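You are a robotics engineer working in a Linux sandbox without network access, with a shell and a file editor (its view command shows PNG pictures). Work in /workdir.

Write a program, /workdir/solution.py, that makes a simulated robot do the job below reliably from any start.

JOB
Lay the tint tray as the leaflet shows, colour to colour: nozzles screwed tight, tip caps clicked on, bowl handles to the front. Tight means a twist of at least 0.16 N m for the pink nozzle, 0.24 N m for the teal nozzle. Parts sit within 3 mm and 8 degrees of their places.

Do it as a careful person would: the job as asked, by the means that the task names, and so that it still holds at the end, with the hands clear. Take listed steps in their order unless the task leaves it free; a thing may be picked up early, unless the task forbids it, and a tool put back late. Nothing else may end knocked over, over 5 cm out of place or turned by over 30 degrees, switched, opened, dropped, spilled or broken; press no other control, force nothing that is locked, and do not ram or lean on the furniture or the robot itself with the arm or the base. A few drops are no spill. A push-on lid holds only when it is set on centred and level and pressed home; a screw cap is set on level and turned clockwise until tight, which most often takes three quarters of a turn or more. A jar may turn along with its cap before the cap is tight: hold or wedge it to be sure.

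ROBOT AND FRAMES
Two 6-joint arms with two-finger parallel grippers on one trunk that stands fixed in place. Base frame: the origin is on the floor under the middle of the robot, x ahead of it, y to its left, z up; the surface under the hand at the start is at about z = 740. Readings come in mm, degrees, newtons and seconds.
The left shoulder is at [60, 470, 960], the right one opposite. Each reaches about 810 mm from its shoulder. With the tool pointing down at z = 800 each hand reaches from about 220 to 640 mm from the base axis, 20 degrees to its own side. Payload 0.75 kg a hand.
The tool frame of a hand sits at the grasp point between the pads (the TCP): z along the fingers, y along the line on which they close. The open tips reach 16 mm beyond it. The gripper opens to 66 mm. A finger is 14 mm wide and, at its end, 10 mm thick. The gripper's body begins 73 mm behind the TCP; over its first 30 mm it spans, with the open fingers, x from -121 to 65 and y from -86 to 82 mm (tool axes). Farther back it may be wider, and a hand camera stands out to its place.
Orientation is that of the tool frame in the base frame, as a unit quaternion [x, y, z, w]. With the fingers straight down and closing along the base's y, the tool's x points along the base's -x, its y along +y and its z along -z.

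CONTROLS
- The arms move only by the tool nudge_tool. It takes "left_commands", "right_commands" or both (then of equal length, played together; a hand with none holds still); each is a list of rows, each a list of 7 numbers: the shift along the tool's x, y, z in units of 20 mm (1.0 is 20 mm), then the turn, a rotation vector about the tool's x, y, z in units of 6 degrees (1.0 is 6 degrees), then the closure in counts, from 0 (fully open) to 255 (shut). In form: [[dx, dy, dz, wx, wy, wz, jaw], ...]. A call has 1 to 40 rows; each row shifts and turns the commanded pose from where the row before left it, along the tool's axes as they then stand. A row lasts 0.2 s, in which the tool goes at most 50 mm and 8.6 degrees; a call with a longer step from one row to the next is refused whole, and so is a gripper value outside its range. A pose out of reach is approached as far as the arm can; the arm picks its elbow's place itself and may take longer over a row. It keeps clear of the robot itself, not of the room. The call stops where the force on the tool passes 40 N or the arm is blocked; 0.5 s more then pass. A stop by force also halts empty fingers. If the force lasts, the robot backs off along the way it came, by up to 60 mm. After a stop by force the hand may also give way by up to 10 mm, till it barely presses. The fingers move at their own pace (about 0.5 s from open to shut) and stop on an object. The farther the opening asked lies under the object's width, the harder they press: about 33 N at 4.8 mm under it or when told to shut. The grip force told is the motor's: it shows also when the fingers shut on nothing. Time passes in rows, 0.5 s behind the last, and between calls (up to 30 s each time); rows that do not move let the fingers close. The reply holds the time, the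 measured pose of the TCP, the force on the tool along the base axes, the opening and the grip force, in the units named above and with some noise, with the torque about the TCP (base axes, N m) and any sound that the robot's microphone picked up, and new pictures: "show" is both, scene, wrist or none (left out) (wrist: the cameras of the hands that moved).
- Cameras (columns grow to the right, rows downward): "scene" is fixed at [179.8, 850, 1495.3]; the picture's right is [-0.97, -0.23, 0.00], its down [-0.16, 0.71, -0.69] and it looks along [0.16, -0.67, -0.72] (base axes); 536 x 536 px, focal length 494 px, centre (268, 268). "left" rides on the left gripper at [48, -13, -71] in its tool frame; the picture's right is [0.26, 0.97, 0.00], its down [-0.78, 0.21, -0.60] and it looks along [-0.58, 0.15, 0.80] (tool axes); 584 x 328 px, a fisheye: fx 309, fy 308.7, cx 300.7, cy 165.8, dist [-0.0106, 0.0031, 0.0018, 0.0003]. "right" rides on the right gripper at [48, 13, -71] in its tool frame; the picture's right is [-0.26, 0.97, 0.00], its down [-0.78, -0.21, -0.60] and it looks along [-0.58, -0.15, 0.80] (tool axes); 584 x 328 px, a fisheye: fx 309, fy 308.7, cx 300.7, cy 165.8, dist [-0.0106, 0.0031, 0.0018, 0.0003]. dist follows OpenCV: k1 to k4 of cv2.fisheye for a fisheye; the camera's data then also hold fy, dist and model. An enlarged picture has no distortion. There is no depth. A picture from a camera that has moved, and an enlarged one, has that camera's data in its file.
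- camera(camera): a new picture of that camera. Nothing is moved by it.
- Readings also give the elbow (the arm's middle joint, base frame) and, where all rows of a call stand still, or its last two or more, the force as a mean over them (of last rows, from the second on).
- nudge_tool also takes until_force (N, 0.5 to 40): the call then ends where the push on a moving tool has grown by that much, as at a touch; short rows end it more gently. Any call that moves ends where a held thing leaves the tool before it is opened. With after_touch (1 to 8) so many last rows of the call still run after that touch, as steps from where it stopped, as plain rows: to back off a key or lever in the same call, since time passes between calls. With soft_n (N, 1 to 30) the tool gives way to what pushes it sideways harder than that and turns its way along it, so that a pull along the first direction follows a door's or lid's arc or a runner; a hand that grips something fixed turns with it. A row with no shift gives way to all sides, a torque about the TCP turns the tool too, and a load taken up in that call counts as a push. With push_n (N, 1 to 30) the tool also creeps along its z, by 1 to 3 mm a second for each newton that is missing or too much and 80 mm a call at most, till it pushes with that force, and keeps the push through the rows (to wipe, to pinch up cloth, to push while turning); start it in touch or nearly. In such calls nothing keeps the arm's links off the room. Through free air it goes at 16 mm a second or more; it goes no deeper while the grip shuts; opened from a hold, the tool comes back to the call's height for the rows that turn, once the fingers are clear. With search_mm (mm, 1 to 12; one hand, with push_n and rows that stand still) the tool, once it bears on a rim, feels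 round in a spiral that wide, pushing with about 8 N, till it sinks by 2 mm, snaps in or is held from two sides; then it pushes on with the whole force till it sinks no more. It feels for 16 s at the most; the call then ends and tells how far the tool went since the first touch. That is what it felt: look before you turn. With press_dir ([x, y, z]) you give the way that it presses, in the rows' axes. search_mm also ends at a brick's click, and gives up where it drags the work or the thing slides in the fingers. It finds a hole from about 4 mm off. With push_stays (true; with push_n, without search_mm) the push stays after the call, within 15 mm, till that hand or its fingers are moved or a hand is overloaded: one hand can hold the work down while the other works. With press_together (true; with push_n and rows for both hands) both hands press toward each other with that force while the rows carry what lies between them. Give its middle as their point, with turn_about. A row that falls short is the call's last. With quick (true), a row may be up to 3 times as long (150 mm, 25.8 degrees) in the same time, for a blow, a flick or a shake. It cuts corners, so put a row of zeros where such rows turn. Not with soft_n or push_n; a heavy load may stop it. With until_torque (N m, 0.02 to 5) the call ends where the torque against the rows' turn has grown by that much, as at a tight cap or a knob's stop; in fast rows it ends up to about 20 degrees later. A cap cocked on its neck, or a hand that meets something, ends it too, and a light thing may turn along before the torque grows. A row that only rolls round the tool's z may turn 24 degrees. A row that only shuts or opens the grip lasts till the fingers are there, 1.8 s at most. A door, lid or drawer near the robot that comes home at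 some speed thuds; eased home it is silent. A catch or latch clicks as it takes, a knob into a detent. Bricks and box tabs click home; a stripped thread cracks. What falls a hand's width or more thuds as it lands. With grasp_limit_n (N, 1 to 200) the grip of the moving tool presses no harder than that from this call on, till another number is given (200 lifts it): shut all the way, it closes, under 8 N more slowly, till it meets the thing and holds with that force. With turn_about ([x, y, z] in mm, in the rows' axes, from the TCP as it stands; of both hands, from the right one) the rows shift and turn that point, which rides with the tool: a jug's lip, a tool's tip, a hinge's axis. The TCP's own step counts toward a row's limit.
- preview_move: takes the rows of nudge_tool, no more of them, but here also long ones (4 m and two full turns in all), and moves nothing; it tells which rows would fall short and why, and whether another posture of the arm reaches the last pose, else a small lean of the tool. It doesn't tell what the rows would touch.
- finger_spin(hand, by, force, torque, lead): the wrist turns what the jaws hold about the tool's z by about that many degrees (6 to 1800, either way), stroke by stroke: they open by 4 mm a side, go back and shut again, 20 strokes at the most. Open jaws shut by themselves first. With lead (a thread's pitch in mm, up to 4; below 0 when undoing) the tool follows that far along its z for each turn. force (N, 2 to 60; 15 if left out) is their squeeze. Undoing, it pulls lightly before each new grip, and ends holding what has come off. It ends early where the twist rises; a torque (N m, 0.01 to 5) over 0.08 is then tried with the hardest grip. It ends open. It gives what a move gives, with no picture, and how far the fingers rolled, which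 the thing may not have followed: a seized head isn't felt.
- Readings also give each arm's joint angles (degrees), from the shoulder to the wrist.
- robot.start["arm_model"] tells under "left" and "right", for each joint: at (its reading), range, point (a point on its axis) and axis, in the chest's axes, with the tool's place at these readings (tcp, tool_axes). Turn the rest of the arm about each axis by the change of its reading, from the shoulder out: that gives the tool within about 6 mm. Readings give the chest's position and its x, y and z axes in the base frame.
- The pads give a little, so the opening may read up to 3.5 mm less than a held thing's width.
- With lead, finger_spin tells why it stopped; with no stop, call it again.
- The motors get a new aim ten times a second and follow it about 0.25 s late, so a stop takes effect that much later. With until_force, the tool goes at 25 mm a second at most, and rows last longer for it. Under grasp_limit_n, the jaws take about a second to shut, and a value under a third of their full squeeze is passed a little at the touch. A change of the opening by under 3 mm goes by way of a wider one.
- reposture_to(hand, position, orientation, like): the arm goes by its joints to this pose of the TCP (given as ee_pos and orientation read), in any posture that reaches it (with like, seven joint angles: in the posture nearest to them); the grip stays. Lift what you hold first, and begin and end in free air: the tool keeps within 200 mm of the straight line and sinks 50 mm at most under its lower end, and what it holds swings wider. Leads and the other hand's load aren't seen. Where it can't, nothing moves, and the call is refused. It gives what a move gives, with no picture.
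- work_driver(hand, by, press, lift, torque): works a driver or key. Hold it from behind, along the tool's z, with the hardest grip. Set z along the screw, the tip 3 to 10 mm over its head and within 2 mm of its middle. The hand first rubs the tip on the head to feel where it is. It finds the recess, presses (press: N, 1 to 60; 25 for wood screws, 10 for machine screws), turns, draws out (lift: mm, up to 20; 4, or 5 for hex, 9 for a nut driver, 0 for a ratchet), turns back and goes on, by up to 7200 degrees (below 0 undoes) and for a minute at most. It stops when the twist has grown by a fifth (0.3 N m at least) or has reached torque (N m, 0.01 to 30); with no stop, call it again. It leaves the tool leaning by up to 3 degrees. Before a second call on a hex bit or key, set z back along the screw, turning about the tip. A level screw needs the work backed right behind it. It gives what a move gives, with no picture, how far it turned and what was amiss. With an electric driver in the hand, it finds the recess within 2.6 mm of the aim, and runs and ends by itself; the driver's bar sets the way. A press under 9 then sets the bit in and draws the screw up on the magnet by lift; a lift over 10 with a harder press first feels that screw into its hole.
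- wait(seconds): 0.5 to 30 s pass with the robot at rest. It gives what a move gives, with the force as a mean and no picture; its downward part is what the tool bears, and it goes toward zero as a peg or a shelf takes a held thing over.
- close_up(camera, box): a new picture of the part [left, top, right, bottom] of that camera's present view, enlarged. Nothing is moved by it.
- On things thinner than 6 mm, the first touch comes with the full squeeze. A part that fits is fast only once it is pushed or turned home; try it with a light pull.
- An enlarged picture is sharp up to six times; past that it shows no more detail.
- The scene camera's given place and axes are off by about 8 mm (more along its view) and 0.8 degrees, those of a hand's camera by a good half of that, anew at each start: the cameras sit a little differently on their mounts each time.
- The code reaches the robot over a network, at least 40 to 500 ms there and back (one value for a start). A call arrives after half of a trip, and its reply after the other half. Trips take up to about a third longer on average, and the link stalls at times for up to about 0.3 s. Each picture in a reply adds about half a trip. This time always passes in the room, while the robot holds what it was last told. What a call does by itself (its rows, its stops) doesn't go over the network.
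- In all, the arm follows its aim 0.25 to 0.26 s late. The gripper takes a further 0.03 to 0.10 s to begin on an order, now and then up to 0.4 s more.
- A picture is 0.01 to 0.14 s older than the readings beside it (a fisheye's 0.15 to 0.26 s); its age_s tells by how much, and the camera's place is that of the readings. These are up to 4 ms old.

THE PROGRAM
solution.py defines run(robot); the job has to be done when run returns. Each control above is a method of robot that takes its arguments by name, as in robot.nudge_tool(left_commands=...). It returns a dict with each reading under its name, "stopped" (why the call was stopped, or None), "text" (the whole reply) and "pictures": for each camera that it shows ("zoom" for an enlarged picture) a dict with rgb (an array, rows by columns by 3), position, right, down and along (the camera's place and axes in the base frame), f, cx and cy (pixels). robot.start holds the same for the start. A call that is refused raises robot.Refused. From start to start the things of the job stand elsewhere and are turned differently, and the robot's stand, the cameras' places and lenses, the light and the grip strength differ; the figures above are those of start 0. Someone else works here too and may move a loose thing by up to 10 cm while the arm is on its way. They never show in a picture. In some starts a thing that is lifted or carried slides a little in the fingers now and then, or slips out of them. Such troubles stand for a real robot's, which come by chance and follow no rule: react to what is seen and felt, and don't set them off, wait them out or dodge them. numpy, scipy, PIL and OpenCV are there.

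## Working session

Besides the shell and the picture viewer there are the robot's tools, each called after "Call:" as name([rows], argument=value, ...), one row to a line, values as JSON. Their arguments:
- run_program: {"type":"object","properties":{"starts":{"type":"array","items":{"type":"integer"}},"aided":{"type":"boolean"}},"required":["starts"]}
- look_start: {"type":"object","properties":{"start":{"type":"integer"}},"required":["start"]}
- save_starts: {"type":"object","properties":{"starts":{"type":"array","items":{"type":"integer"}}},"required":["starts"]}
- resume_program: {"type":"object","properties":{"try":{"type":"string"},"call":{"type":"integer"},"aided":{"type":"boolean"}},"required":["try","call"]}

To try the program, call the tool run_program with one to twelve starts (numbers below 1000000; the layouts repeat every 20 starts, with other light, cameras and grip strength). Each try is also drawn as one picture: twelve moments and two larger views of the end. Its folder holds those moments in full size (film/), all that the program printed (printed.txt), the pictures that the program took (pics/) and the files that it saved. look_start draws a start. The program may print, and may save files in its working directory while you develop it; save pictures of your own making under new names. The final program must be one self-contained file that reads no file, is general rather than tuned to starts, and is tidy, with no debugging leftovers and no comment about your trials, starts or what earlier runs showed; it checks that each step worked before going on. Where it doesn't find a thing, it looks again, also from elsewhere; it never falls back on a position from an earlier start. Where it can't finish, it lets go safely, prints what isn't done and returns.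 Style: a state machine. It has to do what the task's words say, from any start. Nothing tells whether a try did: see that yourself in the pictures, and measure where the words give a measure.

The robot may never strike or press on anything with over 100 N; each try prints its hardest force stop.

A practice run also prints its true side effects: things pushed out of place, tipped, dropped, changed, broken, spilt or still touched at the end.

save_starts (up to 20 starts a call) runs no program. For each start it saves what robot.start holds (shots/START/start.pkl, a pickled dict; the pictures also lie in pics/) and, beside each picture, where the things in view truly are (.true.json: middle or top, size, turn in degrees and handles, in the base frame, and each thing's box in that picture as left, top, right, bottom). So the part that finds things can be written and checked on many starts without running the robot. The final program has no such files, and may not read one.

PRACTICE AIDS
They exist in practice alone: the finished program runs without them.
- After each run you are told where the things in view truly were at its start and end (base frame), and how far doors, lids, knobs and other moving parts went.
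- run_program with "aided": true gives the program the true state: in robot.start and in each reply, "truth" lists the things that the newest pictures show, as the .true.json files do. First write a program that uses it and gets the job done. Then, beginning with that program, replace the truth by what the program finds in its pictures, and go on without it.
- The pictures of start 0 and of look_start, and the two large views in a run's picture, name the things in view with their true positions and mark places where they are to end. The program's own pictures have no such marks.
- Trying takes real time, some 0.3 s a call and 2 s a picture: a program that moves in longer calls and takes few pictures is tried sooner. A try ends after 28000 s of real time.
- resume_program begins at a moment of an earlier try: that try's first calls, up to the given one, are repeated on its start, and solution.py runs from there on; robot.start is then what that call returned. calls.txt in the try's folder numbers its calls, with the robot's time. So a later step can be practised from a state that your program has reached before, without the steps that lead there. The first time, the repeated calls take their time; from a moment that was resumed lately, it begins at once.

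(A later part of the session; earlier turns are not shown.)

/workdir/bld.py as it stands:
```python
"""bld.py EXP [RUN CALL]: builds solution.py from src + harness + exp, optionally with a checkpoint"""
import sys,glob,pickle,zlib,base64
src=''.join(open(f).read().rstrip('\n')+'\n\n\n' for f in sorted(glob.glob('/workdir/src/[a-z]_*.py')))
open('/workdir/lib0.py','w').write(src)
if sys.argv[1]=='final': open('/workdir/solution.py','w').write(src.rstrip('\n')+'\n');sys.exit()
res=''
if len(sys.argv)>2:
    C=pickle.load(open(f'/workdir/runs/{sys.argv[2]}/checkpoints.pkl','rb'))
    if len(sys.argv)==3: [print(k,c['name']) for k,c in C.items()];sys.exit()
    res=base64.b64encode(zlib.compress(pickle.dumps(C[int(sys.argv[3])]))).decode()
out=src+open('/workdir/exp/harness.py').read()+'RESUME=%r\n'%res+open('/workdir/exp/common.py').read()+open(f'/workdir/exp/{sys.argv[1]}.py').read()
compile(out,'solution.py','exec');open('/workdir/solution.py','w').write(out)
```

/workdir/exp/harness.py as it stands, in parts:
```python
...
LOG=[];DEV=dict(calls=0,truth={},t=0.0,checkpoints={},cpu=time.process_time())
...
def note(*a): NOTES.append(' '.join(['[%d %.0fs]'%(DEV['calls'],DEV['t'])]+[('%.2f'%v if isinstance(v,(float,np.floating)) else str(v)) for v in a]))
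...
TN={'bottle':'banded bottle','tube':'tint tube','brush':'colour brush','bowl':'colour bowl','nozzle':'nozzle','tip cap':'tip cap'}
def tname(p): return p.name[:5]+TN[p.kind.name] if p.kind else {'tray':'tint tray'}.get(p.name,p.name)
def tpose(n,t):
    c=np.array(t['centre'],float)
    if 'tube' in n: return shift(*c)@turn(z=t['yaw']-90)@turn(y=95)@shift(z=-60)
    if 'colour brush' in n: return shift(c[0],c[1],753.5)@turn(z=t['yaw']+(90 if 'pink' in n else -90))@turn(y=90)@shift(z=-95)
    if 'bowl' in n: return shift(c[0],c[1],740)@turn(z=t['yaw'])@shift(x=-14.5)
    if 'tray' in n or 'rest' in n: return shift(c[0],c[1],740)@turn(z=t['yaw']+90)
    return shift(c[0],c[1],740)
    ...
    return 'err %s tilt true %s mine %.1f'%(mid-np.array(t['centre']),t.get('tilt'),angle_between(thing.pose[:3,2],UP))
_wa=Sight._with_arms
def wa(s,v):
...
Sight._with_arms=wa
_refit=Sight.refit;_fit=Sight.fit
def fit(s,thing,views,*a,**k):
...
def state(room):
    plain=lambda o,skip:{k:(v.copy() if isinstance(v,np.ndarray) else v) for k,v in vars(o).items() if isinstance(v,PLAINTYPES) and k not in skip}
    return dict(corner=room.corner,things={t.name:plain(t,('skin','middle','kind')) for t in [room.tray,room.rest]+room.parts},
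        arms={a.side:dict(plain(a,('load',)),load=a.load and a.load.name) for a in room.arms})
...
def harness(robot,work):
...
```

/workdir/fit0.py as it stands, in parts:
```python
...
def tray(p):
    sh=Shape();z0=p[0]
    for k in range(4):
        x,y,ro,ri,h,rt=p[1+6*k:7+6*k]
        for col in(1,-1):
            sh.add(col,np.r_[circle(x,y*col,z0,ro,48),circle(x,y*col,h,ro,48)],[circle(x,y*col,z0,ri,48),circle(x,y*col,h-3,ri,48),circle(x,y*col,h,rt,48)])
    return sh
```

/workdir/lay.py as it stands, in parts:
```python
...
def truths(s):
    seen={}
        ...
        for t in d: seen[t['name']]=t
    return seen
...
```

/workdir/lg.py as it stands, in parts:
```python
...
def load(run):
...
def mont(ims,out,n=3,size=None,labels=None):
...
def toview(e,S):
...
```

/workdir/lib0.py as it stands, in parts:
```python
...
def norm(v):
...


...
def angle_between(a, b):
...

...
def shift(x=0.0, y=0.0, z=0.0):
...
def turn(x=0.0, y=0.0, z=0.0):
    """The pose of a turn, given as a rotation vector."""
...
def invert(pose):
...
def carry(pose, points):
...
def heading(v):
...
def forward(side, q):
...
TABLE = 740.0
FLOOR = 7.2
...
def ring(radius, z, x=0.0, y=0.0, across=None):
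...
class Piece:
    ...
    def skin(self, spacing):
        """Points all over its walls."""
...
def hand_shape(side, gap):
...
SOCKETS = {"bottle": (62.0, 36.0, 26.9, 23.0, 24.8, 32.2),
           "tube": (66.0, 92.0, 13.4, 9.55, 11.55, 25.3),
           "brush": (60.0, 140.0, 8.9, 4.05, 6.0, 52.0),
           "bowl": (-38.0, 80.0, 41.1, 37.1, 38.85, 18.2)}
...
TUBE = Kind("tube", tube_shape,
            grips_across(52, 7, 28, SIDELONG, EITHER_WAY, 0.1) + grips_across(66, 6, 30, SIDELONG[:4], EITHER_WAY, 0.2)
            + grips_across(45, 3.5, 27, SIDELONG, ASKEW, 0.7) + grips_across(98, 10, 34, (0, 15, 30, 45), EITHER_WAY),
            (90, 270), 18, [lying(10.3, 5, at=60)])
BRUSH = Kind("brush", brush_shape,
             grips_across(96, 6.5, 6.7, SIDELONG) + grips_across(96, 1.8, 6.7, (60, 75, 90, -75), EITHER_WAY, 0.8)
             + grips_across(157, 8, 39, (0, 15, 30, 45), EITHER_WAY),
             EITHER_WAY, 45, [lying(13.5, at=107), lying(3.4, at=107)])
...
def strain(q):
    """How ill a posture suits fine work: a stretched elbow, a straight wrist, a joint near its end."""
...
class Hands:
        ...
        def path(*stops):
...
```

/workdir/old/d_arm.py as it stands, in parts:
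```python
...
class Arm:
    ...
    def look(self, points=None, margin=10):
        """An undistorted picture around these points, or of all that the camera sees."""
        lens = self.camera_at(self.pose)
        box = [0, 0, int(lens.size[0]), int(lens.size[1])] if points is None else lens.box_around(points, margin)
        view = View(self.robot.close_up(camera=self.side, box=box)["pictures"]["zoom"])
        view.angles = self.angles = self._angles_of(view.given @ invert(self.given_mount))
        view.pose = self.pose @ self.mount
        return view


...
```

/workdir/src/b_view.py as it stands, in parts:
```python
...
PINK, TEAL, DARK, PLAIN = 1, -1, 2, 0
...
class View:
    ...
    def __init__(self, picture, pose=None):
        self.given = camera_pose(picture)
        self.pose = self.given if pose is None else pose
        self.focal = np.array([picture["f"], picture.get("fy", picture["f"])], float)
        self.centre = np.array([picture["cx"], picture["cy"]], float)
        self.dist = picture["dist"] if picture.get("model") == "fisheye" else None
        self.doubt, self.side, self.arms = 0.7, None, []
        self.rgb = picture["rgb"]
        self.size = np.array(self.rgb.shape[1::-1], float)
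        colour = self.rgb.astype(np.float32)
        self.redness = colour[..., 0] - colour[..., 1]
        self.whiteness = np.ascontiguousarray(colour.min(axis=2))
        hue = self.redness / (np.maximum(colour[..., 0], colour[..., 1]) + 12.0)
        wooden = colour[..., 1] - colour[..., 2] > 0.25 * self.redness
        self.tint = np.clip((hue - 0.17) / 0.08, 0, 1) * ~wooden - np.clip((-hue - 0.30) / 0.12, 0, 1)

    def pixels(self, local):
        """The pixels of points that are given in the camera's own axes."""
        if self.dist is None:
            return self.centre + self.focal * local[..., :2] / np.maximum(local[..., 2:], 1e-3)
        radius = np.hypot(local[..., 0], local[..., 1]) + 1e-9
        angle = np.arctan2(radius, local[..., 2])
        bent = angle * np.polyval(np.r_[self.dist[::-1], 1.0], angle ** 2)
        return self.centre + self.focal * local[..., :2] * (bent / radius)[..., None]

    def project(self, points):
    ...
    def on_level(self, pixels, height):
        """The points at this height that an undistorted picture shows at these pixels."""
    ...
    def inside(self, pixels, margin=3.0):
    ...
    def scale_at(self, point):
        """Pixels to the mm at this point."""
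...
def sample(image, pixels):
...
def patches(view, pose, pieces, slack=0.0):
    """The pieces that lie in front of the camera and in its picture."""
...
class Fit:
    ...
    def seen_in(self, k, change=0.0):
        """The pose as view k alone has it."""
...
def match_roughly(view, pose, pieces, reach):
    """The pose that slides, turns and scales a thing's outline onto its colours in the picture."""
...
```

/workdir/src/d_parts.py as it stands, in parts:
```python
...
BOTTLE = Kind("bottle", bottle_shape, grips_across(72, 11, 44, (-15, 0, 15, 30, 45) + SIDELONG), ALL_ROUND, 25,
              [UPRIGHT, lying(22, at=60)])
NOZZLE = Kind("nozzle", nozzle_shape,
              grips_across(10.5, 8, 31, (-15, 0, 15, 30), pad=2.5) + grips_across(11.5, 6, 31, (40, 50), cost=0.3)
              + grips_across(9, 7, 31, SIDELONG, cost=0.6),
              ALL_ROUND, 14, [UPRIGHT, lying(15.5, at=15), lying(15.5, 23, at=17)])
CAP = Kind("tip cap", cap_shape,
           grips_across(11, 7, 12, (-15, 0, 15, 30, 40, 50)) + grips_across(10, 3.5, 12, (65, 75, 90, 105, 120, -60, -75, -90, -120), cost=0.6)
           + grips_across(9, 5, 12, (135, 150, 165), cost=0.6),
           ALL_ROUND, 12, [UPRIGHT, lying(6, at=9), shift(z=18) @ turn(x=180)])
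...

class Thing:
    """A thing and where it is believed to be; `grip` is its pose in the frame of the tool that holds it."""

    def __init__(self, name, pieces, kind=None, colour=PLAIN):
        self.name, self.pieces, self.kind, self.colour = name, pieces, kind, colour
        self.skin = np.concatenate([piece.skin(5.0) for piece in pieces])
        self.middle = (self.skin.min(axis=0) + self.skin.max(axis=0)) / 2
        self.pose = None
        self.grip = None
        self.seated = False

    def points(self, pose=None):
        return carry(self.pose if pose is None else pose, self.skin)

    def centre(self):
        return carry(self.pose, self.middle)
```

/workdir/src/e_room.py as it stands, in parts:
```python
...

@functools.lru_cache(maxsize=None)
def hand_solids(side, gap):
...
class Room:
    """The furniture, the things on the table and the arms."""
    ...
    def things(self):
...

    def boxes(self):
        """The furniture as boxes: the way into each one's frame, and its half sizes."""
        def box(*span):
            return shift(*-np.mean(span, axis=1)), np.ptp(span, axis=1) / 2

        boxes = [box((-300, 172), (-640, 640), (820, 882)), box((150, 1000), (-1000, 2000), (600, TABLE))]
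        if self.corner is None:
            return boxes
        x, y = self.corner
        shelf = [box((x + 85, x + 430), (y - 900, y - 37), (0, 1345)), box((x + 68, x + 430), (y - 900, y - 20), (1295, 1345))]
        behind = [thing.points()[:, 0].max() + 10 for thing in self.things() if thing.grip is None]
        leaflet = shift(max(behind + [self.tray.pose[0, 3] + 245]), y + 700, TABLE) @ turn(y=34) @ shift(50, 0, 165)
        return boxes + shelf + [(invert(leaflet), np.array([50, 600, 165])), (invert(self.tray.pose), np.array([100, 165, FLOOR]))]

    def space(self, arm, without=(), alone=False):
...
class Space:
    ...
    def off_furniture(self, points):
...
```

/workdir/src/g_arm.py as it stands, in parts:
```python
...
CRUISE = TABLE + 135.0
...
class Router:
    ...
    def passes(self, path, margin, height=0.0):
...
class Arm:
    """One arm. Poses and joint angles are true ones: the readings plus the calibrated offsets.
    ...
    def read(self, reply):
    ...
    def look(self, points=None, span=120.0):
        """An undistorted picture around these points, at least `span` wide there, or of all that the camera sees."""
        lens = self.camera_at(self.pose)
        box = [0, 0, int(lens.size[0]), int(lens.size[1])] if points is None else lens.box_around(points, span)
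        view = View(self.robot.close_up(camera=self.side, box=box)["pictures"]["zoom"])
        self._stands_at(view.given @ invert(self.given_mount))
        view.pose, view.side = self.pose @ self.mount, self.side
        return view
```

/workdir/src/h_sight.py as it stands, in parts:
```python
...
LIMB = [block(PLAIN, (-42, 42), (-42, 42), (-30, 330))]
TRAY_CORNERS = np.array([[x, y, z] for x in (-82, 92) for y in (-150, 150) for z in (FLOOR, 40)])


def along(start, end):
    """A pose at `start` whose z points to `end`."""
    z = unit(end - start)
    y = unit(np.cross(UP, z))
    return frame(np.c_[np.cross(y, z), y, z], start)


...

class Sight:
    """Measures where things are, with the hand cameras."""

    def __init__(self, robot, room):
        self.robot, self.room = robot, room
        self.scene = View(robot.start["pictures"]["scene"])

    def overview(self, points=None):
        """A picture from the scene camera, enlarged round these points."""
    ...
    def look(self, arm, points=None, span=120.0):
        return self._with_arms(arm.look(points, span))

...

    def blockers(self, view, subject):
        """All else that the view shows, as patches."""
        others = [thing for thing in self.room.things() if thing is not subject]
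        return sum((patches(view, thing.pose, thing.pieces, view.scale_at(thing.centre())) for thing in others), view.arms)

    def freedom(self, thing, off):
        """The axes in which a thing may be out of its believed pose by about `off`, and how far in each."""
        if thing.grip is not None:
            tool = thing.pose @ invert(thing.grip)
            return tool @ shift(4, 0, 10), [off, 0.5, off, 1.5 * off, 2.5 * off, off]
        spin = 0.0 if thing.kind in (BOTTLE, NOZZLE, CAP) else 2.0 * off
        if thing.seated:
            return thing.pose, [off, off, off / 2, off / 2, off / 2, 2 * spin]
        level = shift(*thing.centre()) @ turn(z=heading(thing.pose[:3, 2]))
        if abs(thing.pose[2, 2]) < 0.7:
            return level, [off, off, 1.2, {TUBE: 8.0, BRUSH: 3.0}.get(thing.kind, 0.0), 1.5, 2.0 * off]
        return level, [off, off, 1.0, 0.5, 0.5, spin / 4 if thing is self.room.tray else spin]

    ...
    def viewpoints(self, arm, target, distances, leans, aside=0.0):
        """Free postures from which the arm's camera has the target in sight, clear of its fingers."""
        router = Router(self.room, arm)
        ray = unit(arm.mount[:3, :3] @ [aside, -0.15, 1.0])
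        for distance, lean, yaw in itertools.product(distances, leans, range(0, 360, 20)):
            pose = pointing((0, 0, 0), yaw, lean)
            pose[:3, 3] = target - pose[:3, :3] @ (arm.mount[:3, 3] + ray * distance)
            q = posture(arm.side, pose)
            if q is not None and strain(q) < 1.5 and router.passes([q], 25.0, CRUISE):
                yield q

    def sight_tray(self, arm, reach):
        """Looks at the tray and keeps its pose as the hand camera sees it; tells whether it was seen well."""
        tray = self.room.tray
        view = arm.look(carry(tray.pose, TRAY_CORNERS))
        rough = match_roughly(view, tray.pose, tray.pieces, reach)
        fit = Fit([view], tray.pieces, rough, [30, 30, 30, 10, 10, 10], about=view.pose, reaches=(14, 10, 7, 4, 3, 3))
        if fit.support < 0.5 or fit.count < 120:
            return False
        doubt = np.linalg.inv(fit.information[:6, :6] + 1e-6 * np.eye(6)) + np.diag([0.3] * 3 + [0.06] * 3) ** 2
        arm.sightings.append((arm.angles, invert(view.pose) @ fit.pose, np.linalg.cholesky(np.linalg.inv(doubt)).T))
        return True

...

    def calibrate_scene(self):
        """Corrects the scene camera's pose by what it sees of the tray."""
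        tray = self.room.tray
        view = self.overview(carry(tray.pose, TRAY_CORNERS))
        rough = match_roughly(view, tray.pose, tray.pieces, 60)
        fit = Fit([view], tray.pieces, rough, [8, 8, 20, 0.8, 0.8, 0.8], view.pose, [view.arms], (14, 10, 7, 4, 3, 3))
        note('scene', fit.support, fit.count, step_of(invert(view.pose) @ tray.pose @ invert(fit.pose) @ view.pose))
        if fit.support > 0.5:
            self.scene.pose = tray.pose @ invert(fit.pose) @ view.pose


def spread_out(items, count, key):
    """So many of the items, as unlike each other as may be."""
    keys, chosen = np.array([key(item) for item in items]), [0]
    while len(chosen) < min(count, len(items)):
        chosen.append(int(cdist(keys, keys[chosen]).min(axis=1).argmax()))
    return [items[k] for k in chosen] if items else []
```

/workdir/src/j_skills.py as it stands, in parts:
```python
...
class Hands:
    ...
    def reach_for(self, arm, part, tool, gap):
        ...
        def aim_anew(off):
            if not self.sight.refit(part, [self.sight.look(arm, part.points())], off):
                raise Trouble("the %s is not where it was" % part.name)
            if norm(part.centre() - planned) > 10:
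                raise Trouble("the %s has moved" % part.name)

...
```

View /tmp/a.png

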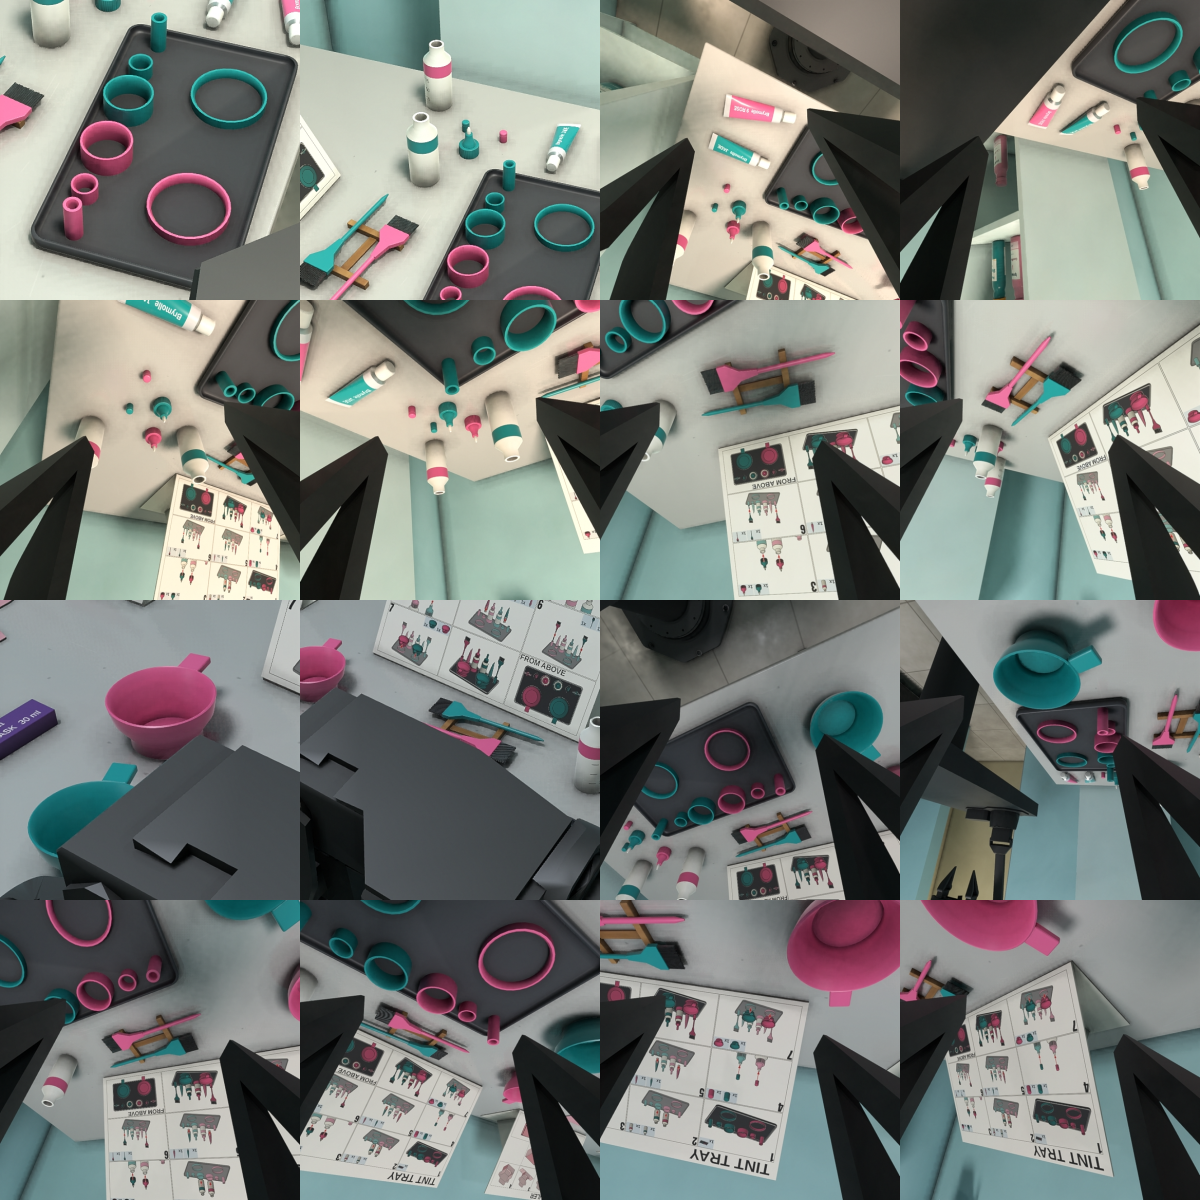

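```bash
cd /workdir; cat > src/i_find.py <<'E'
# ---------------------------------------------------------------- finding things


def find_tray(view, near, reach):
    """The tray's rough pose within `reach` of a place, from the pattern of its sockets; None if it isn't seen."""
    marks, colours = [], []
    for x, y, outer, _, _, top in SOCKETS.values():
        for colour in (PINK, TEAL):
            rim = ring(outer - 3, top - 5, x, y * colour)[::2 if outer > 20 else 8]
            middle = ring(outer - 22, FLOOR, x, y * colour)[::4] if outer > 30 else rim[:0]
            marks, colours = marks + [rim, middle], colours + [colour] * len(rim) + [-colour] * len(middle)
    tint = np.pad(cv2.GaussianBlur(view.tint, (0, 0), 4.0 * view.scale_at(near))[1:-1, 1:-1], 1)
    places = near + np.array(list(itertools.product(range(-reach, reach, 6), range(-reach, reach, 6), [0.0])))
    found = []
    for yaw in range(-30, 31, 5):
        merit = sample(tint, view.project(places[:, None] + carry(turn(z=yaw), np.concatenate(marks)))) @ colours
        found.append((merit.max(), yaw, merit.argmax()))
    merit, yaw, k = max(found)
    return shift(*places[k]) @ turn(z=yaw) if merit > 25 else None


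def find_corner(views, tray):
    """The table's near right corner: the first long, straight edges before the tray and to its right."""
    corner = []
    for axis, offsets, stretch in ((0, np.arange(-108.0, -260, -1), (-330, 100)), (1, np.arange(-300.0, -520, -1), (-100, 250))):
        points = np.tile(tray[:3, 3], (len(offsets), 60, 1))
        points[..., axis] += offsets[:, None]
        points[..., 1 - axis] += np.linspace(*stretch, 60)
        strength = np.zeros(len(offsets))
        for view in views:
            pixels = view.project(points)
            colour = np.log(sample(view.rgb, pixels) + 15.0)
            slope = np.linalg.norm(gaussian_filter1d(colour, 2.0, axis=0, order=1), axis=2) * view.inside(pixels, 8.0)
            strength += np.minimum(np.percentile(slope, 65, axis=1), 0.04)
        strength = gaussian_filter1d(strength, 2.0)
        peaks = (strength[1:-1] > strength[:-2]) & (strength[1:-1] >= strength[2:]) & (strength[1:-1] > 0.7 * strength.max())
        if not peaks.any():
            return None
        corner.append(tray[axis, 3] + offsets[1 + peaks.argmax()])
    return np.array(corner)


def paint(view, loops):
    """A mask of the picture's size with these convex outlines filled in turn, each with its value."""
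    mask = np.zeros(view.tint.shape, np.uint8)
    for pixels, value in loops:
        cv2.fillConvexPoly(mask, cv2.convexHull((np.clip(pixels - 0.5, -2000, 2000) * 8).astype(np.int32)), value, shift=3)
    return mask


def coloured_pixels(view, pose, pieces):
    """The columns and rows in which a thing would show its colour."""
    to_camera = invert(view.pose) @ pose
    clouds = [(carry(to_camera, piece.points), int(piece.colour in (PINK, TEAL))) for piece in pieces]
    clouds.sort(key=lambda cloud: -norm(cloud[0].mean(axis=0)))
    found = cv2.findNonZero(paint(view, [(view.pixels(points), value) for points, value in clouds]))
    return np.zeros((0, 2), int) if found is None else found[:, 0]


class Blobs:
    """The patches of one colour in a view that none of the known things accounts for."""

    def __init__(self, view, colour, known):
        self.view = view
        grow = np.ones((int(2.5 * view.scale_at(view.on_level(view.size / 2, TABLE)[0])) * 2 + 1,) * 2, np.uint8)
        taken = np.zeros(view.tint.shape, np.uint8)
        for patch in known:
            taken |= paint(view, [(pixels, int(k == 0)) for k, (_, pixels) in enumerate(patch.loops[:2])])
        self.free = cv2.dilate(taken, grow) == 0
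        mask = cv2.morphologyEx((view.tint * colour > 0.5).astype(np.uint8), cv2.MORPH_CLOSE, np.ones((5, 5), np.uint8))
        _, self.labels, stats, self.middles = cv2.connectedComponentsWithStats(mask * self.free)
        self.areas = stats[:, cv2.CC_STAT_AREA]

    def likeness(self, pixels):
        """How well these pixels coincide with the blobs that they meet, from 0 to 1; None if few are in sight."""
        columns, rows = pixels[self.view.inside(pixels, 1.0)].T
        labels = self.labels[rows, columns][self.free[rows, columns]]
        if len(labels) < max(25, 0.45 * len(pixels)):
            return None
        shared = np.bincount(labels, minlength=len(self.areas))[1:]
        met = shared > 0.15 * np.minimum(self.areas[1:], len(labels))
        return shared[met].sum() / (len(labels) + (self.areas[1:] - shared)[met].sum())

    def guesses(self, part, room):
        """Poses in which the part would explain one of the blobs, with their likeness."""
        view, coloured = self.view, np.concatenate([piece.points for piece in part.pieces if piece.colour == part.colour])
        middle = (coloured.min(axis=0) + coloured.max(axis=0)) / 2
        for label, rest in itertools.product(np.flatnonzero(self.areas[1:] > 40) + 1, part.kind.rests):
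            pose = shift(z=room.ground(view.on_level(self.middles[label], TABLE + 10)[0])) @ rest
            height = carry(pose, middle)[2]
            place = view.on_level(self.middles[label], height)[0]
            if not room.on_table(place):
                continue
            outline = view.on_level(np.argwhere(self.labels == label)[::5, ::-1], height)[:, :2]
            lengthwise, found = heading(np.linalg.eigh(np.cov(outline.T))[1][:, 1]), []
            for yaw in range(0, 360, 360 if part.kind in ROUND and abs(rest[2, 2]) > 0.99 else 15):
                guess = shift(*place) @ turn(z=lengthwise + yaw) @ shift(*-carry(pose, middle)) @ pose
                pixels = coloured_pixels(view, guess, part.pieces)
                if not 0.45 < len(pixels) / self.areas[label] < 2.6:
                    break
                centre = pixels.mean(axis=0)
                likeness = self.likeness(pixels + np.round(self.middles[label] - centre).astype(int))
                found.append((likeness or 0.0, shift(*place - view.on_level(centre, height)[0]) @ guess))
            yield from [guess for guess in sorted(found, key=lambda guess: -guess[0])[:2] if guess[0] > 0.5]


class Finder:
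    """Finds parts wherever they stand or lie, by their colours in several views."""

    def __init__(self, room, sight):
        self.room, self.sight = room, sight

    def votes(self, part, poses, blobs):
        """The likeness in each view that has the part in sight, by view."""
        found = {}
        for k, (pose, some) in enumerate(zip(poses, blobs)):
            local = carry(invert(some.view.pose) @ pose, part.middle)
            if local[2] > 60 and some.view.inside(some.view.pixels(local), 12.0):
                found[k] = some.likeness(coloured_pixels(some.view, pose, part.pieces))
        return {k: vote for k, vote in found.items() if vote is not None}

    def best_pose(self, part, blobs):
        """How surely the part is seen, from 0 to 1, and where."""
        guesses = [pose for some in blobs for _, pose in some.guesses(part, self.room)]
        guesses = [(self.votes(part, [pose] * len(blobs), blobs), pose) for pose in guesses]
        tried, found = [], [(0.0, None)]
        for votes, pose in sorted(guesses, key=lambda guess: -sum(vote ** 3 for vote in guess[0].values())):
            ends = carry(pose, part.skin[[0, -1]] * ([0, 0, 1] if part.kind in ROUND else 1))
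            if len(tried) == 4 or not votes or any(np.abs(ends - other).max() < 7 for other in tried):
                continue
            tried.append(ends)
            chosen = [blobs[k] for k in sorted(votes, key=votes.get)[-4:]]
            part.pose = pose
            fit = self.sight.fit(part, [some.view for some in chosen], 4.0)
            part.pose = None
            votes = sorted(self.votes(part, [fit.seen_in(k) for k in range(len(chosen))], chosen).values())[::-1] + [0.3] * 2
            found.append((0.7 * np.mean(votes[:2]) + 0.3 * fit.support, fit.pose))
            note('    cand', part.name, np.array(votes), 'sup %.2f' % fit.support, carry(fit.pose, part.middle), fit.pose[:3, 2])
        return max(found, key=lambda guess: guess[0])

    def find(self, views):
        """Gives a pose to each part that lacks one and is seen in these views."""
        for wanted in (0.82, 0.72, 0.64):
            for colour in (PINK, TEAL):
                blobs = None
                for part in reversed(self.room.parts):
                    if part.pose is None and part.colour == colour:
                        blobs = blobs or [Blobs(view, colour, self.sight.blockers(view, None)) for view in views]
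                        merit, pose = self.best_pose(part, blobs)
                        note('  find', part.name, wanted, merit)
                        if merit > wanted:
                            part.pose, blobs = pose, None
E
python - <<'E'
h=open('/workdir/src/h_sight.py').read()
a=h.index("LIMB = ");z=h.index("TRAY_CORNERS");h=h[:a]+h[z:]
a=h.index("def along(");z=h.index("@functools.lru_cache");h=h[:a]+h[z:]
a=h.index("    def __init__(self, robot, room):");z=h.index("    def blockers(")
h=h[:a]+'''    def __init__(self, room):
        self.room = room

'''+h[z:]
a=h.index("\n    def calibrate_scene");z=h.index("\n\ndef spread_out");h=h[:a]+h[z:]
a=h.index("@functools.lru_cache");z=h.index("class Sight");h=h[:a]+h[z:]
h=h.replace("view.arms)","view.fingers)").replace("thing.kind in (BOTTLE, NOZZLE, CAP)","thing.kind in ROUND")
h=h.replace('''            if q is not None and strain(q) < 1.5 and router.passes([q], 25.0, CRUISE):
''','''            sight_line = np.linspace(carry(pose, arm.mount[:3, 3]), target, 12)[:8]
            if q is not None and strain(q) < 1.5 and router.passes([q], 25.0, CRUISE) and router.space.off_furniture(sight_line).min() > 25:
''')
h=h.replace('''    def sight_tray(self, arm, reach):''','''    def sight_tray(self, arm):''').replace('''        view = arm.look(carry(tray.pose, TRAY_CORNERS))
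        rough = match_roughly(view, tray.pose, tray.pieces, reach)
''','''        view = arm.look(carry(tray.pose, TRAY_CORNERS))
        rough = find_tray(view, tray.pose[:3, 3], 70)
        if rough is None:
            return False
        rough = match_roughly(view, rough, tray.pieces, 30)
''')
open('/workdir/src/h_sight.py','w').write(h)
g=open('/workdir/src/g_arm.py').read()
g=g.replace("        view.pose, view.side = self.pose @ self.mount, self.side\n","        view.pose = self.pose @ self.mount\n        view.fingers = patches(view, self.pose, hand_shape(self.side, self.gap)[:2], 1.5 * view.scale_at(self.pose[:3, 3]))\n")
open('/workdir/src/g_arm.py','w').write(g)
b=open('/workdir/src/b_view.py').read()
b=b.replace("self.doubt, self.side, self.arms = 0.7, None, []","self.doubt, self.fingers = 0.7, []")
open('/workdir/src/b_view.py','w').write(b)
s=open('/workdir/src/j_skills.py').read();open('/workdir/src/j_skills.py','w').write(s.replace("self.sight.look(arm, ","arm.look("))
d=open('/workdir/src/d_parts.py').read()
d=d.replace("\n\n\nclass Thing:","\nROUND = (BOTTLE, NOZZLE, CAP)\n\n\nclass Thing:");open('/workdir/src/d_parts.py','w').write(d)
e=open('/workdir/src/e_room.py').read()
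e=e.replace('''    def boxes(self):''','''    def ground(self, place):
        """The height of the table, or of the tray's floor, at this place."""
        x, y, _ = carry(invert(self.tray.pose), place)
        return TABLE + FLOOR * (abs(x) < 100 and abs(y) < 165)

    def on_table(self, place):
        return (place[:2] > self.corner - 15).all() and (place[:2] < self.tray.pose[:2, 3] + [420, 520]).all()

    def boxes(self):''')
e=e.replace('''        if self.corner is None:
            return boxes
        x, y = self.corner
        shelf = [box((x + 85, x + 430), (y - 900, y - 37), (0, 1345)), box((x + 68, x + 430), (y - 900, y - 20), (1295, 1345))]
        behind = [thing.points()[:, 0].max() + 10 for thing in self.things() if thing.grip is None]
        leaflet = shift(max(behind + [self.tray.pose[0, 3] + 245]), y + 700, TABLE) @ turn(y=34) @ shift(50, 0, 165)
        return boxes + shelf + [(invert(leaflet), np.array([50, 600, 165])), (invert(self.tray.pose), np.array([100, 165, FLOOR]))]
''','''        if self.corner is not None:
            x, y = self.corner
            boxes += [box((x + 85, x + 430), (y - 900, y - 37), (0, 1345)), box((x + 68, x + 430), (y - 900, y - 20), (1295, 1345))]
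        if self.tray.pose is not None:
            x, y = self.tray.pose[:2, 3]
            behind = [thing.points()[:, 0].max() + 10 for thing in self.things() if thing.grip is None]
            leaflet = shift(max(behind + [x + 245]), y + 325, TABLE) @ turn(y=34) @ shift(50, 0, 165)
            boxes += [(invert(leaflet), np.array([50, 600, 165])), (invert(self.tray.pose), np.array([100, 165, FLOOR]))]
        return boxes
''')
open('/workdir/src/e_room.py','w').write(e)
H=open('/workdir/exp/harness.py').read()
a=H.index("_wa=Sight._with_arms");z=H.index("_refit=Sight.refit")
H=H[:a]+'''_look=Arm.look
def look(s,*a,**k):
    v=_look(s,*a,**k);v.n=DEV['calls']
    LOG.append(dict(tag='view',n=v.n,side=s.side,png=cv2.imencode('.png',v.rgb)[1].tobytes(),pose=v.pose.copy(),f=v.focal[0],c=v.centre,state=state(s.room),truth={n:t for n,t in DEV['truth'].items() if t['call']==v.n}));return v
Arm.look=look
'''+H[z:]
open('/workdir/exp/harness.py','w').write(H)
E
cat >> lg.py <<'E'
def fullview(e,S):
    v=toview(e,S);d=e['state']['arms'][e['side']];P=S.forward(e['side'],d['angles']+d['offset'])
    v.fingers=S.patches(v,P,S.hand_shape(e['side'],d['gap'])[:2],1.5*v.scale_at(P[:3,3]));v.n=e['n'];return v
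E
cat > fi.py <<'E'
import sys,os,time,numpy as np,lib0 as S
from lg import *
from lay import *
np.set_printoptions(precision=2,suppress=True)
V=os.environ.get('V')
S.note=lambda *a:V and any(V in str(x) for x in a[:2]) and print(*a)
for r in sys.argv[1:]:
    E=[e for e in load(r) if e['tag']=='view' and e['side']];views=[fullview(e,S) for e in E];T={}
    for v in views: v.doubt=1.5
    T=truths(int(r.split('start')[1])%20)
    room=S.Room();room.tray.pose=E[0]['state']['things']['tray']['pose'];true=tpose(S,'tray',T['tint tray']);room.corner=E[0]['state']['corner']
    c=S.find_corner(views[:4],room.tray.pose);t=time.time();S.Finder(room,S.Sight(room)).find(views)
    o=[]
    for p in room.parts:
        if p.pose is None: o.append(p.name+' MISSING');continue
        if tname(p) not in T: continue
        w=room.tray.pose@S.invert(true)@tpose(S,tname(p),T[tname(p)]);d=S.norm(p.centre()-S.carry(w,p.middle))
        a=S.angle_between(w[:3,0 if p.kind is S.BOWL else 2],p.pose[:3,0 if p.kind is S.BOWL else 2])
        o.append('%.0f/%.0f'%(d,a) if d<6 and a<6 else '%s %.0f/%.0f'%(p.name,d,a))
    print(r,'corner',None if c is None else (c+(true-room.tray.pose)[:2,3]).round(),' '.join(o),'%.0fs'%(time.time()-t),flush=True)
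E
python bld.py y1; export OMP_NUM_THREADS=1 OPENBLAS_NUM_THREADS=1; (python fi.py 028_start{0,1,2,11} > /tmp/o1 2>&1 &  python fi.py 028_start{16,18,19} > /tmp/o2 2>&1; wait); tail -n 8 /tmp/o1 /tmp/o2
```

```text
==> /tmp/o1 <==
028_start0 corner [ 218. -167.] 1/0 1/0 1/0 1/0 pink tip cap 1/180 teal tip cap 1/180 1/1 1/1 1/0 teal brush 7/1 1/0 1/0 18s
028_start1 corner [ 282. -268.] 2/0 3/0 1/0 1/0 2/0 teal tip cap 2/180 1/0 0/2 3/1 teal brush 7/1 2/1 2/1 19s
028_start2 corner [ 241. -318.] 2/0 2/0 1/0 1/0 pink tip cap 1/180 teal tip cap 198/90 1/1 1/1 1/0 teal brush 9/1 pink bowl 23/132 3/0 20s
028_start11 corner [ 259. -218.] 3/0 2/0 3/0 3/0 3/0 3/0 3/0 3/1 3/0 1/0 4/1 3/0 17s

==> /tmp/o2 <==
028_start16 corner [ 232. -319.] 2/0 3/0 3/0 2/0 2/0 teal tip cap 2/180 1/1 2/0 2/0 teal brush 8/1 3/1 2/0 20s
028_start18 corner [ 232. -268.] 3/0 2/0 2/0 2/0 2/0 teal tip cap MISSING 2/0 1/1 1/1 teal brush 8/1 3/0 2/0 21s
028_start19 corner [ 186. -168.] 2/0 1/0 2/0 3/0 2/0 teal tip cap 267/90 4/0 3/1 3/1 0/1 3/0 3/0 22s
```

```bash
cd /workdir; export OMP_NUM_THREADS=1 OPENBLAS_NUM_THREADS=1; (V="teal tip" python fi.py 028_start{2,18} | cut -c1-150 | head -24 & V="teal brush" python fi.py 028_start2 >/tmp/o1;  V="pink bowl" python fi.py 028_start2 >>/tmp/o1; wait); grep -v corner /tmp/o1; cat > /tmp/t.py <<'E'
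import sys; sys.path.insert(0,'/workdir')
from lg import *
import lib0 as S
ims=[]
for r,ks in(('18',(0,2,3)),('2',(2,6,7))):
    V=[fullview(e,S) for e in load('028_start'+r) if e['tag']=='view' and e['side']]
    for k in ks:
        v=V[k];im=v.rgb.copy()
        for c,col in((1,(255,255,0)),(-1,(255,0,0))): cv2.drawContours(im,cv2.findContours((v.tint*c>.5).astype(np.uint8),1,1)[0],-1,col,1)
        ims.append(im)
mont(ims,'/tmp/a.png',3,400)
E
python /tmp/t.py
```

```text
    cand teal tip cap [1.  1.  0.3 0.3] sup 0.00 [418.03 -30.31 753.2 ] [-0.08  1.    0.  ]
    cand teal tip cap [1.   0.92 0.3  0.3 ] sup 1.00 [415.29 -28.61 753.19] [-0.39 -0.92 -0.  ]
    cand teal tip cap [0.76 0.75 0.42 0.41 0.3  0.3 ] sup 0.67 [ 532.86 -192.71  745.9 ] [ 0.87 -0.49  0.01]
    cand teal tip cap [0.75 0.75 0.4  0.38 0.3  0.3 ] sup 0.70 [ 532.5  -192.71  745.74] [-0.86  0.51 -0.01]
  find teal tip cap 0.82 0.9687971328305831
028_start2 corner [ 241. -318.] 2/0 2/0 1/0 1/0 pink tip cap 1/180 teal tip cap 198/90 1/1 1/1 1/0 teal brush 9/1 pink bowl 23/132 3/0 20s
    cand teal tip cap [0.93 0.3  0.3 ] sup 0.00 [428.75  53.78 753.2 ] [-0.2  -0.98  0.  ]
    cand teal tip cap [0.93 0.3  0.3 ] sup 0.00 [428.65  54.12 753.2 ] [-0.06  1.    0.  ]
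    cand teal tip cap [0.77 0.75 0.   0.   0.3  0.3 ] sup 0.33 [754.99 309.68 745.75] [ 0.57  0.82 -0.  ]
    cand teal tip cap [0.8  0.64 0.   0.   0.3  0.3 ] sup 0.34 [751.51 310.45 746.21] [ 0.48  0.88 -0.  ]
  find teal tip cap 0.82 0.6322571892544717
    cand teal tip cap [0.93 0.3  0.3 ] sup 0.00 [428.75  53.78 753.2 ] [-0.2  -0.98  0.  ]
    cand teal tip cap [0.93 0.3  0.3 ] sup 0.00 [428.65  54.12 753.2 ] [-0.06  1.    0.  ]
    cand teal tip cap [0.77 0.75 0.   0.   0.3  0.3 ] sup 0.33 [754.99 309.68 745.75] [ 0.57  0.82 -0.  ]
    cand teal tip cap [0.8  0.64 0.   0.   0.3  0.3 ] sup 0.34 [751.51 310.45 746.21] [ 0.48  0.88 -0.  ]
  find teal tip cap 0.72 0.6322571892544717
    cand teal tip cap [0.93 0.3  0.3 ] sup 0.00 [428.75  53.78 753.2 ] [-0.2  -0.98  0.  ]
    cand teal tip cap [0.93 0.3  0.3 ] sup 0.00 [428.65  54.12 753.2 ] [-0.06  1.    0.  ]
    cand teal tip cap [0.77 0.75 0.   0.   0.3  0.3 ] sup 0.33 [754.99 309.68 745.75] [ 0.57  0.82 -0.  ]
    cand teal tip cap [0.8  0.64 0.   0.   0.3  0.3 ] sup 0.34 [751.51 310.45 746.21] [ 0.48  0.88 -0.  ]
  find teal tip cap 0.64 0.6322571892544717
028_start18 corner [ 232. -268.] 3/0 2/0 2/0 2/0 2/0 teal tip cap MISSING 2/0 1/1 1/1 teal brush 8/1 3/0 2/0 26s
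    cand teal brush [0.89 0.86 0.86 0.82 0.3  0.3 ] sup 0.88 [591.82  97.01 752.47] [ 0.18  0.98 -0.  ]
    cand teal brush [0.89 0.88 0.88 0.75 0.3  0.3 ] sup 0.90 [595.94  95.65 745.71] [0.16 0.99 0.02]
    cand teal brush [0.88 0.87 0.87 0.81 0.3  0.3 ] sup 0.90 [595.38  94.16 745.03] [0.16 0.99 0.03]
    cand teal brush [0.86 0.85 0.82 0.75 0.3  0.3 ] sup 0.90 [591.57  98.04 752.44] [0.18 0.98 0.01]
  find teal brush 0.82 0.8904440923926193
    cand pink bowl [0.91 0.85 0.8  0.3  0.3 ] sup 0.59 [512.27 396.84 765.05] [0. 0. 1.]
    cand pink bowl [0.9  0.85 0.79 0.3  0.3 ] sup 0.57 [511.67 400.03 765.02] [0. 0. 1.]
    cand pink bowl [0.92 0.86 0.81 0.3  0.3 ] sup 0.60 [513.78 393.58 765.09] [0. 0. 1.]
    cand pink bowl [0.9  0.84 0.79 0.3  0.3 ] sup 0.57 [511.65 401.58 765.  ] [0. 0. 1.]
  find pink bowl 0.82 0.8023087710206681
    cand pink bowl [0.91 0.85 0.8  0.3  0.3 ] sup 0.59 [512.27 396.84 765.05] [0. 0. 1.]
    cand pink bowl [0.9  0.85 0.79 0.3  0.3 ] sup 0.57 [511.67 400.03 765.02] [0. 0. 1.]
    cand pink bowl [0.92 0.86 0.81 0.3  0.3 ] sup 0.60 [513.78 393.58 765.09] [0. 0. 1.]
    cand pink bowl [0.9  0.84 0.79 0.3  0.3 ] sup 0.57 [511.65 401.58 765.  ] [0. 0. 1.]
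  find pink bowl 0.72 0.8023087710206681
```

View /tmp/a.png

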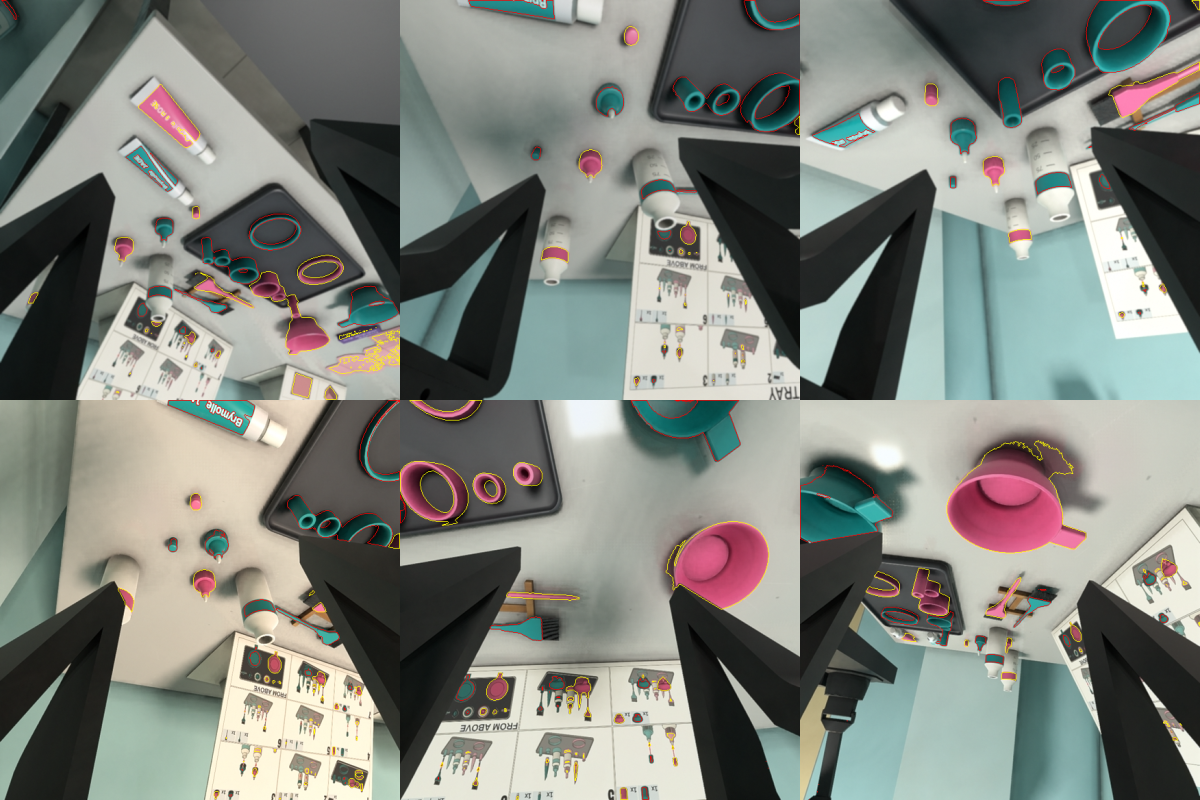

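```bash
cd /workdir; python - <<'E'
b=open('src/b_view.py').read()
a=b.index("        hue = self.redness");z=b.index("    def pixels(self")
b=b[:a]+'''        wooden = colour[..., 1] - colour[..., 2] > 0.25 * np.abs(self.redness)
        self.hue = self.redness / (np.maximum(colour[..., 0], colour[..., 1]) + 12.0) * ~wooden
        self.tint = np.clip((self.hue - 0.20) / 0.10, 0, 1) - np.clip((-self.hue - 0.30) / 0.12, 0, 1)

    def mask(self, colour):
        """Where the picture shows this colour: its clear patches and their paler seams."""
        clear = (self.hue * colour > {PINK: 0.32, TEAL: 0.42}[colour]).astype(np.uint8)
        seamed = cv2.dilate(clear, np.ones((5, 5), np.uint8)) * (self.hue * colour > {PINK: 0.18, TEAL: 0.26}[colour])
        return cv2.morphologyEx(seamed, cv2.MORPH_CLOSE, np.ones((5, 5), np.uint8))

'''+b[z:]
open('src/b_view.py','w').write(b)
f=open('src/i_find.py').read()
f=f.replace('''            taken |= paint(view, [(pixels, int(k == 0)) for k, (_, pixels) in enumerate(patch.loops[:2])])
''','''            whole, *rims = [paint(view, [(pixels, 1)]) for _, pixels in patch.loops]
            taken |= whole & ~np.all(rims, axis=0) if rims else whole
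''').replace('''        mask = cv2.morphologyEx((view.tint * colour > 0.5).astype(np.uint8), cv2.MORPH_CLOSE, np.ones((5, 5), np.uint8))
''','').replace("Stats(mask * self.free)","Stats(view.mask(colour) * self.free)")
a=f.index("    corner = []");z=f.index("        peaks = ")
f=f[:a]+'''    corner = []
    for axis, offsets, stretch in ((0, np.arange(-104.0, -260, -1), (-340, -130)), (1, np.arange(-300.0, -520, -1), (-100, 200))):
        points = np.tile(tray[:3, 3], (len(offsets), 60, 1))
        points[..., axis] += offsets[:, None]
        points[..., 1 - axis] += np.linspace(*stretch, 60)
        slopes = []
        for view in views:
            pixels = view.project(points)
            colour = np.log(sample(view.rgb, pixels) + 15.0)
            slopes.append(np.linalg.norm(gaussian_filter1d(colour, 3.0, axis=0, order=1), axis=2) * view.inside(pixels, 12.0))
        strength = np.minimum(np.percentile(np.sort(slopes, axis=0)[-2], 25, axis=1), 0.03)
        strength = gaussian_filter1d(strength, 4.0)
'''+f[z:]
f=f.replace("strength[1:-1] > 0.7 * strength.max()","strength[1:-1] > 0.5 * strength.max()")
f=f.replace("found.append((likeness or 0.0, shift(","found.append((likeness or 0.0, shift(")
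f=f.replace('''            yield from [guess for guess in sorted(found, key=lambda guess: -guess[0])[:2] if guess[0] > 0.5]''','''            yield from [pose for likeness, pose in sorted(found, key=lambda guess: -guess[0])[:2] if likeness > 0.5]''')
f=f.replace('"""Poses in which the part would explain one of the blobs, with their likeness."""','"""Poses in which the part would explain one of the blobs."""')
a=f.index("        guesses = [pose for some");z=f.index("        return max(found, key=lambda guess")
f=f[:a]+'''        guesses = [(self.votes(part, [pose] * len(blobs), blobs), pose) for some in blobs for pose in some.guesses(part, self.room)]
        tried, found = [], [(0.0, None)]
        for votes, pose in sorted(guesses, key=lambda guess: -sum(vote ** 2 - 0.1 for vote in guess[0].values())):
            ends = carry(pose, part.skin[[0, -1]] * ([0, 0, 1] if part.kind in ROUND else 1))
            if len(tried) == 5 or not votes or any(np.abs(ends - other).max() < 7 for other in tried):
                continue
            tried.append(ends)
            chosen = sorted(votes, key=votes.get)[-4:]
            part.pose = pose
            fit = self.sight.fit(part, [blobs[k].view for k in chosen], 4.0)
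            part.pose = None
            poses = [fit.seen_in(chosen.index(k)) if k in chosen else fit.pose for k in range(len(blobs))]
            votes = sorted(self.votes(part, poses, blobs).values(), reverse=True)
            merit = 0.4 * np.mean((votes + [0.3, 0.3])[:2]) + 0.25 * np.mean(votes or [0.0]) + 0.35 * fit.support
            found.append((merit + 0.04 * (fit.pose[2, 2] > 0.9), fit.pose))
            note('    cand', part.name, np.array(votes), 'sup %.2f' % fit.support, carry(fit.pose, part.middle), fit.pose[:3, 2])
'''+f[z:]
open('src/i_find.py','w').write(f)
h=open('src/h_sight.py').read()
h=h.replace("return level, [off, off, 1.2, {TUBE","return level, [off, off, 1.5 * off if thing.kind is BRUSH else 1.2, {TUBE")
open('src/h_sight.py','w').write(h)
E
cat > fi.sh <<'E'
export OMP_NUM_THREADS=1 OPENBLAS_NUM_THREADS=1; python bld.py ${EXP:-y1}; printf "%s\n" "$@" | xargs -P2 -n1 python fi.py
E
sed -i "s/^    o=\[\]/    o=[]/; s/print(r,'corner'/print(r[4:],'corner'/" fi.py; bash fi.sh 028_start{0,1,2,11,16,18,19}
```

```text
start1 corner [ 280. -268.] 2/0 2/0 1/0 1/0 2/0 1/0 1/0 1/2 3/1 3/1 3/1 2/1 22s
start0 corner [ 202. -167.] 1/0 1/0 1/0 1/0 1/0 1/0 0/1 1/1 2/0 4/1 1/0 1/0 23s
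start2 corner [ 236. -317.] 2/0 1/0 1/0 1/0 1/0 1/0 1/1 0/1 2/0 3/0 2/0 2/0 20s
start11 corner [ 265. -218.] 3/0 1/0 3/0 3/0 3/0 3/0 3/2 2/1 2/0 1/0 4/1 4/0 20s
start16 corner [ 232. -319.] 2/0 3/0 3/0 2/0 2/0 2/0 1/1 2/0 2/0 5/0 2/1 2/0 20s
start18 corner [ 232. -268.] 3/0 2/0 2/0 2/0 2/0 3/0 2/1 1/1 3/1 2/1 2/0 2/0 24s
start19 corner [ 199. -168.] 2/0 2/0 2/0 3/0 2/0 4/0 4/0 3/1 3/1 3/1 3/0 3/0 24s
```

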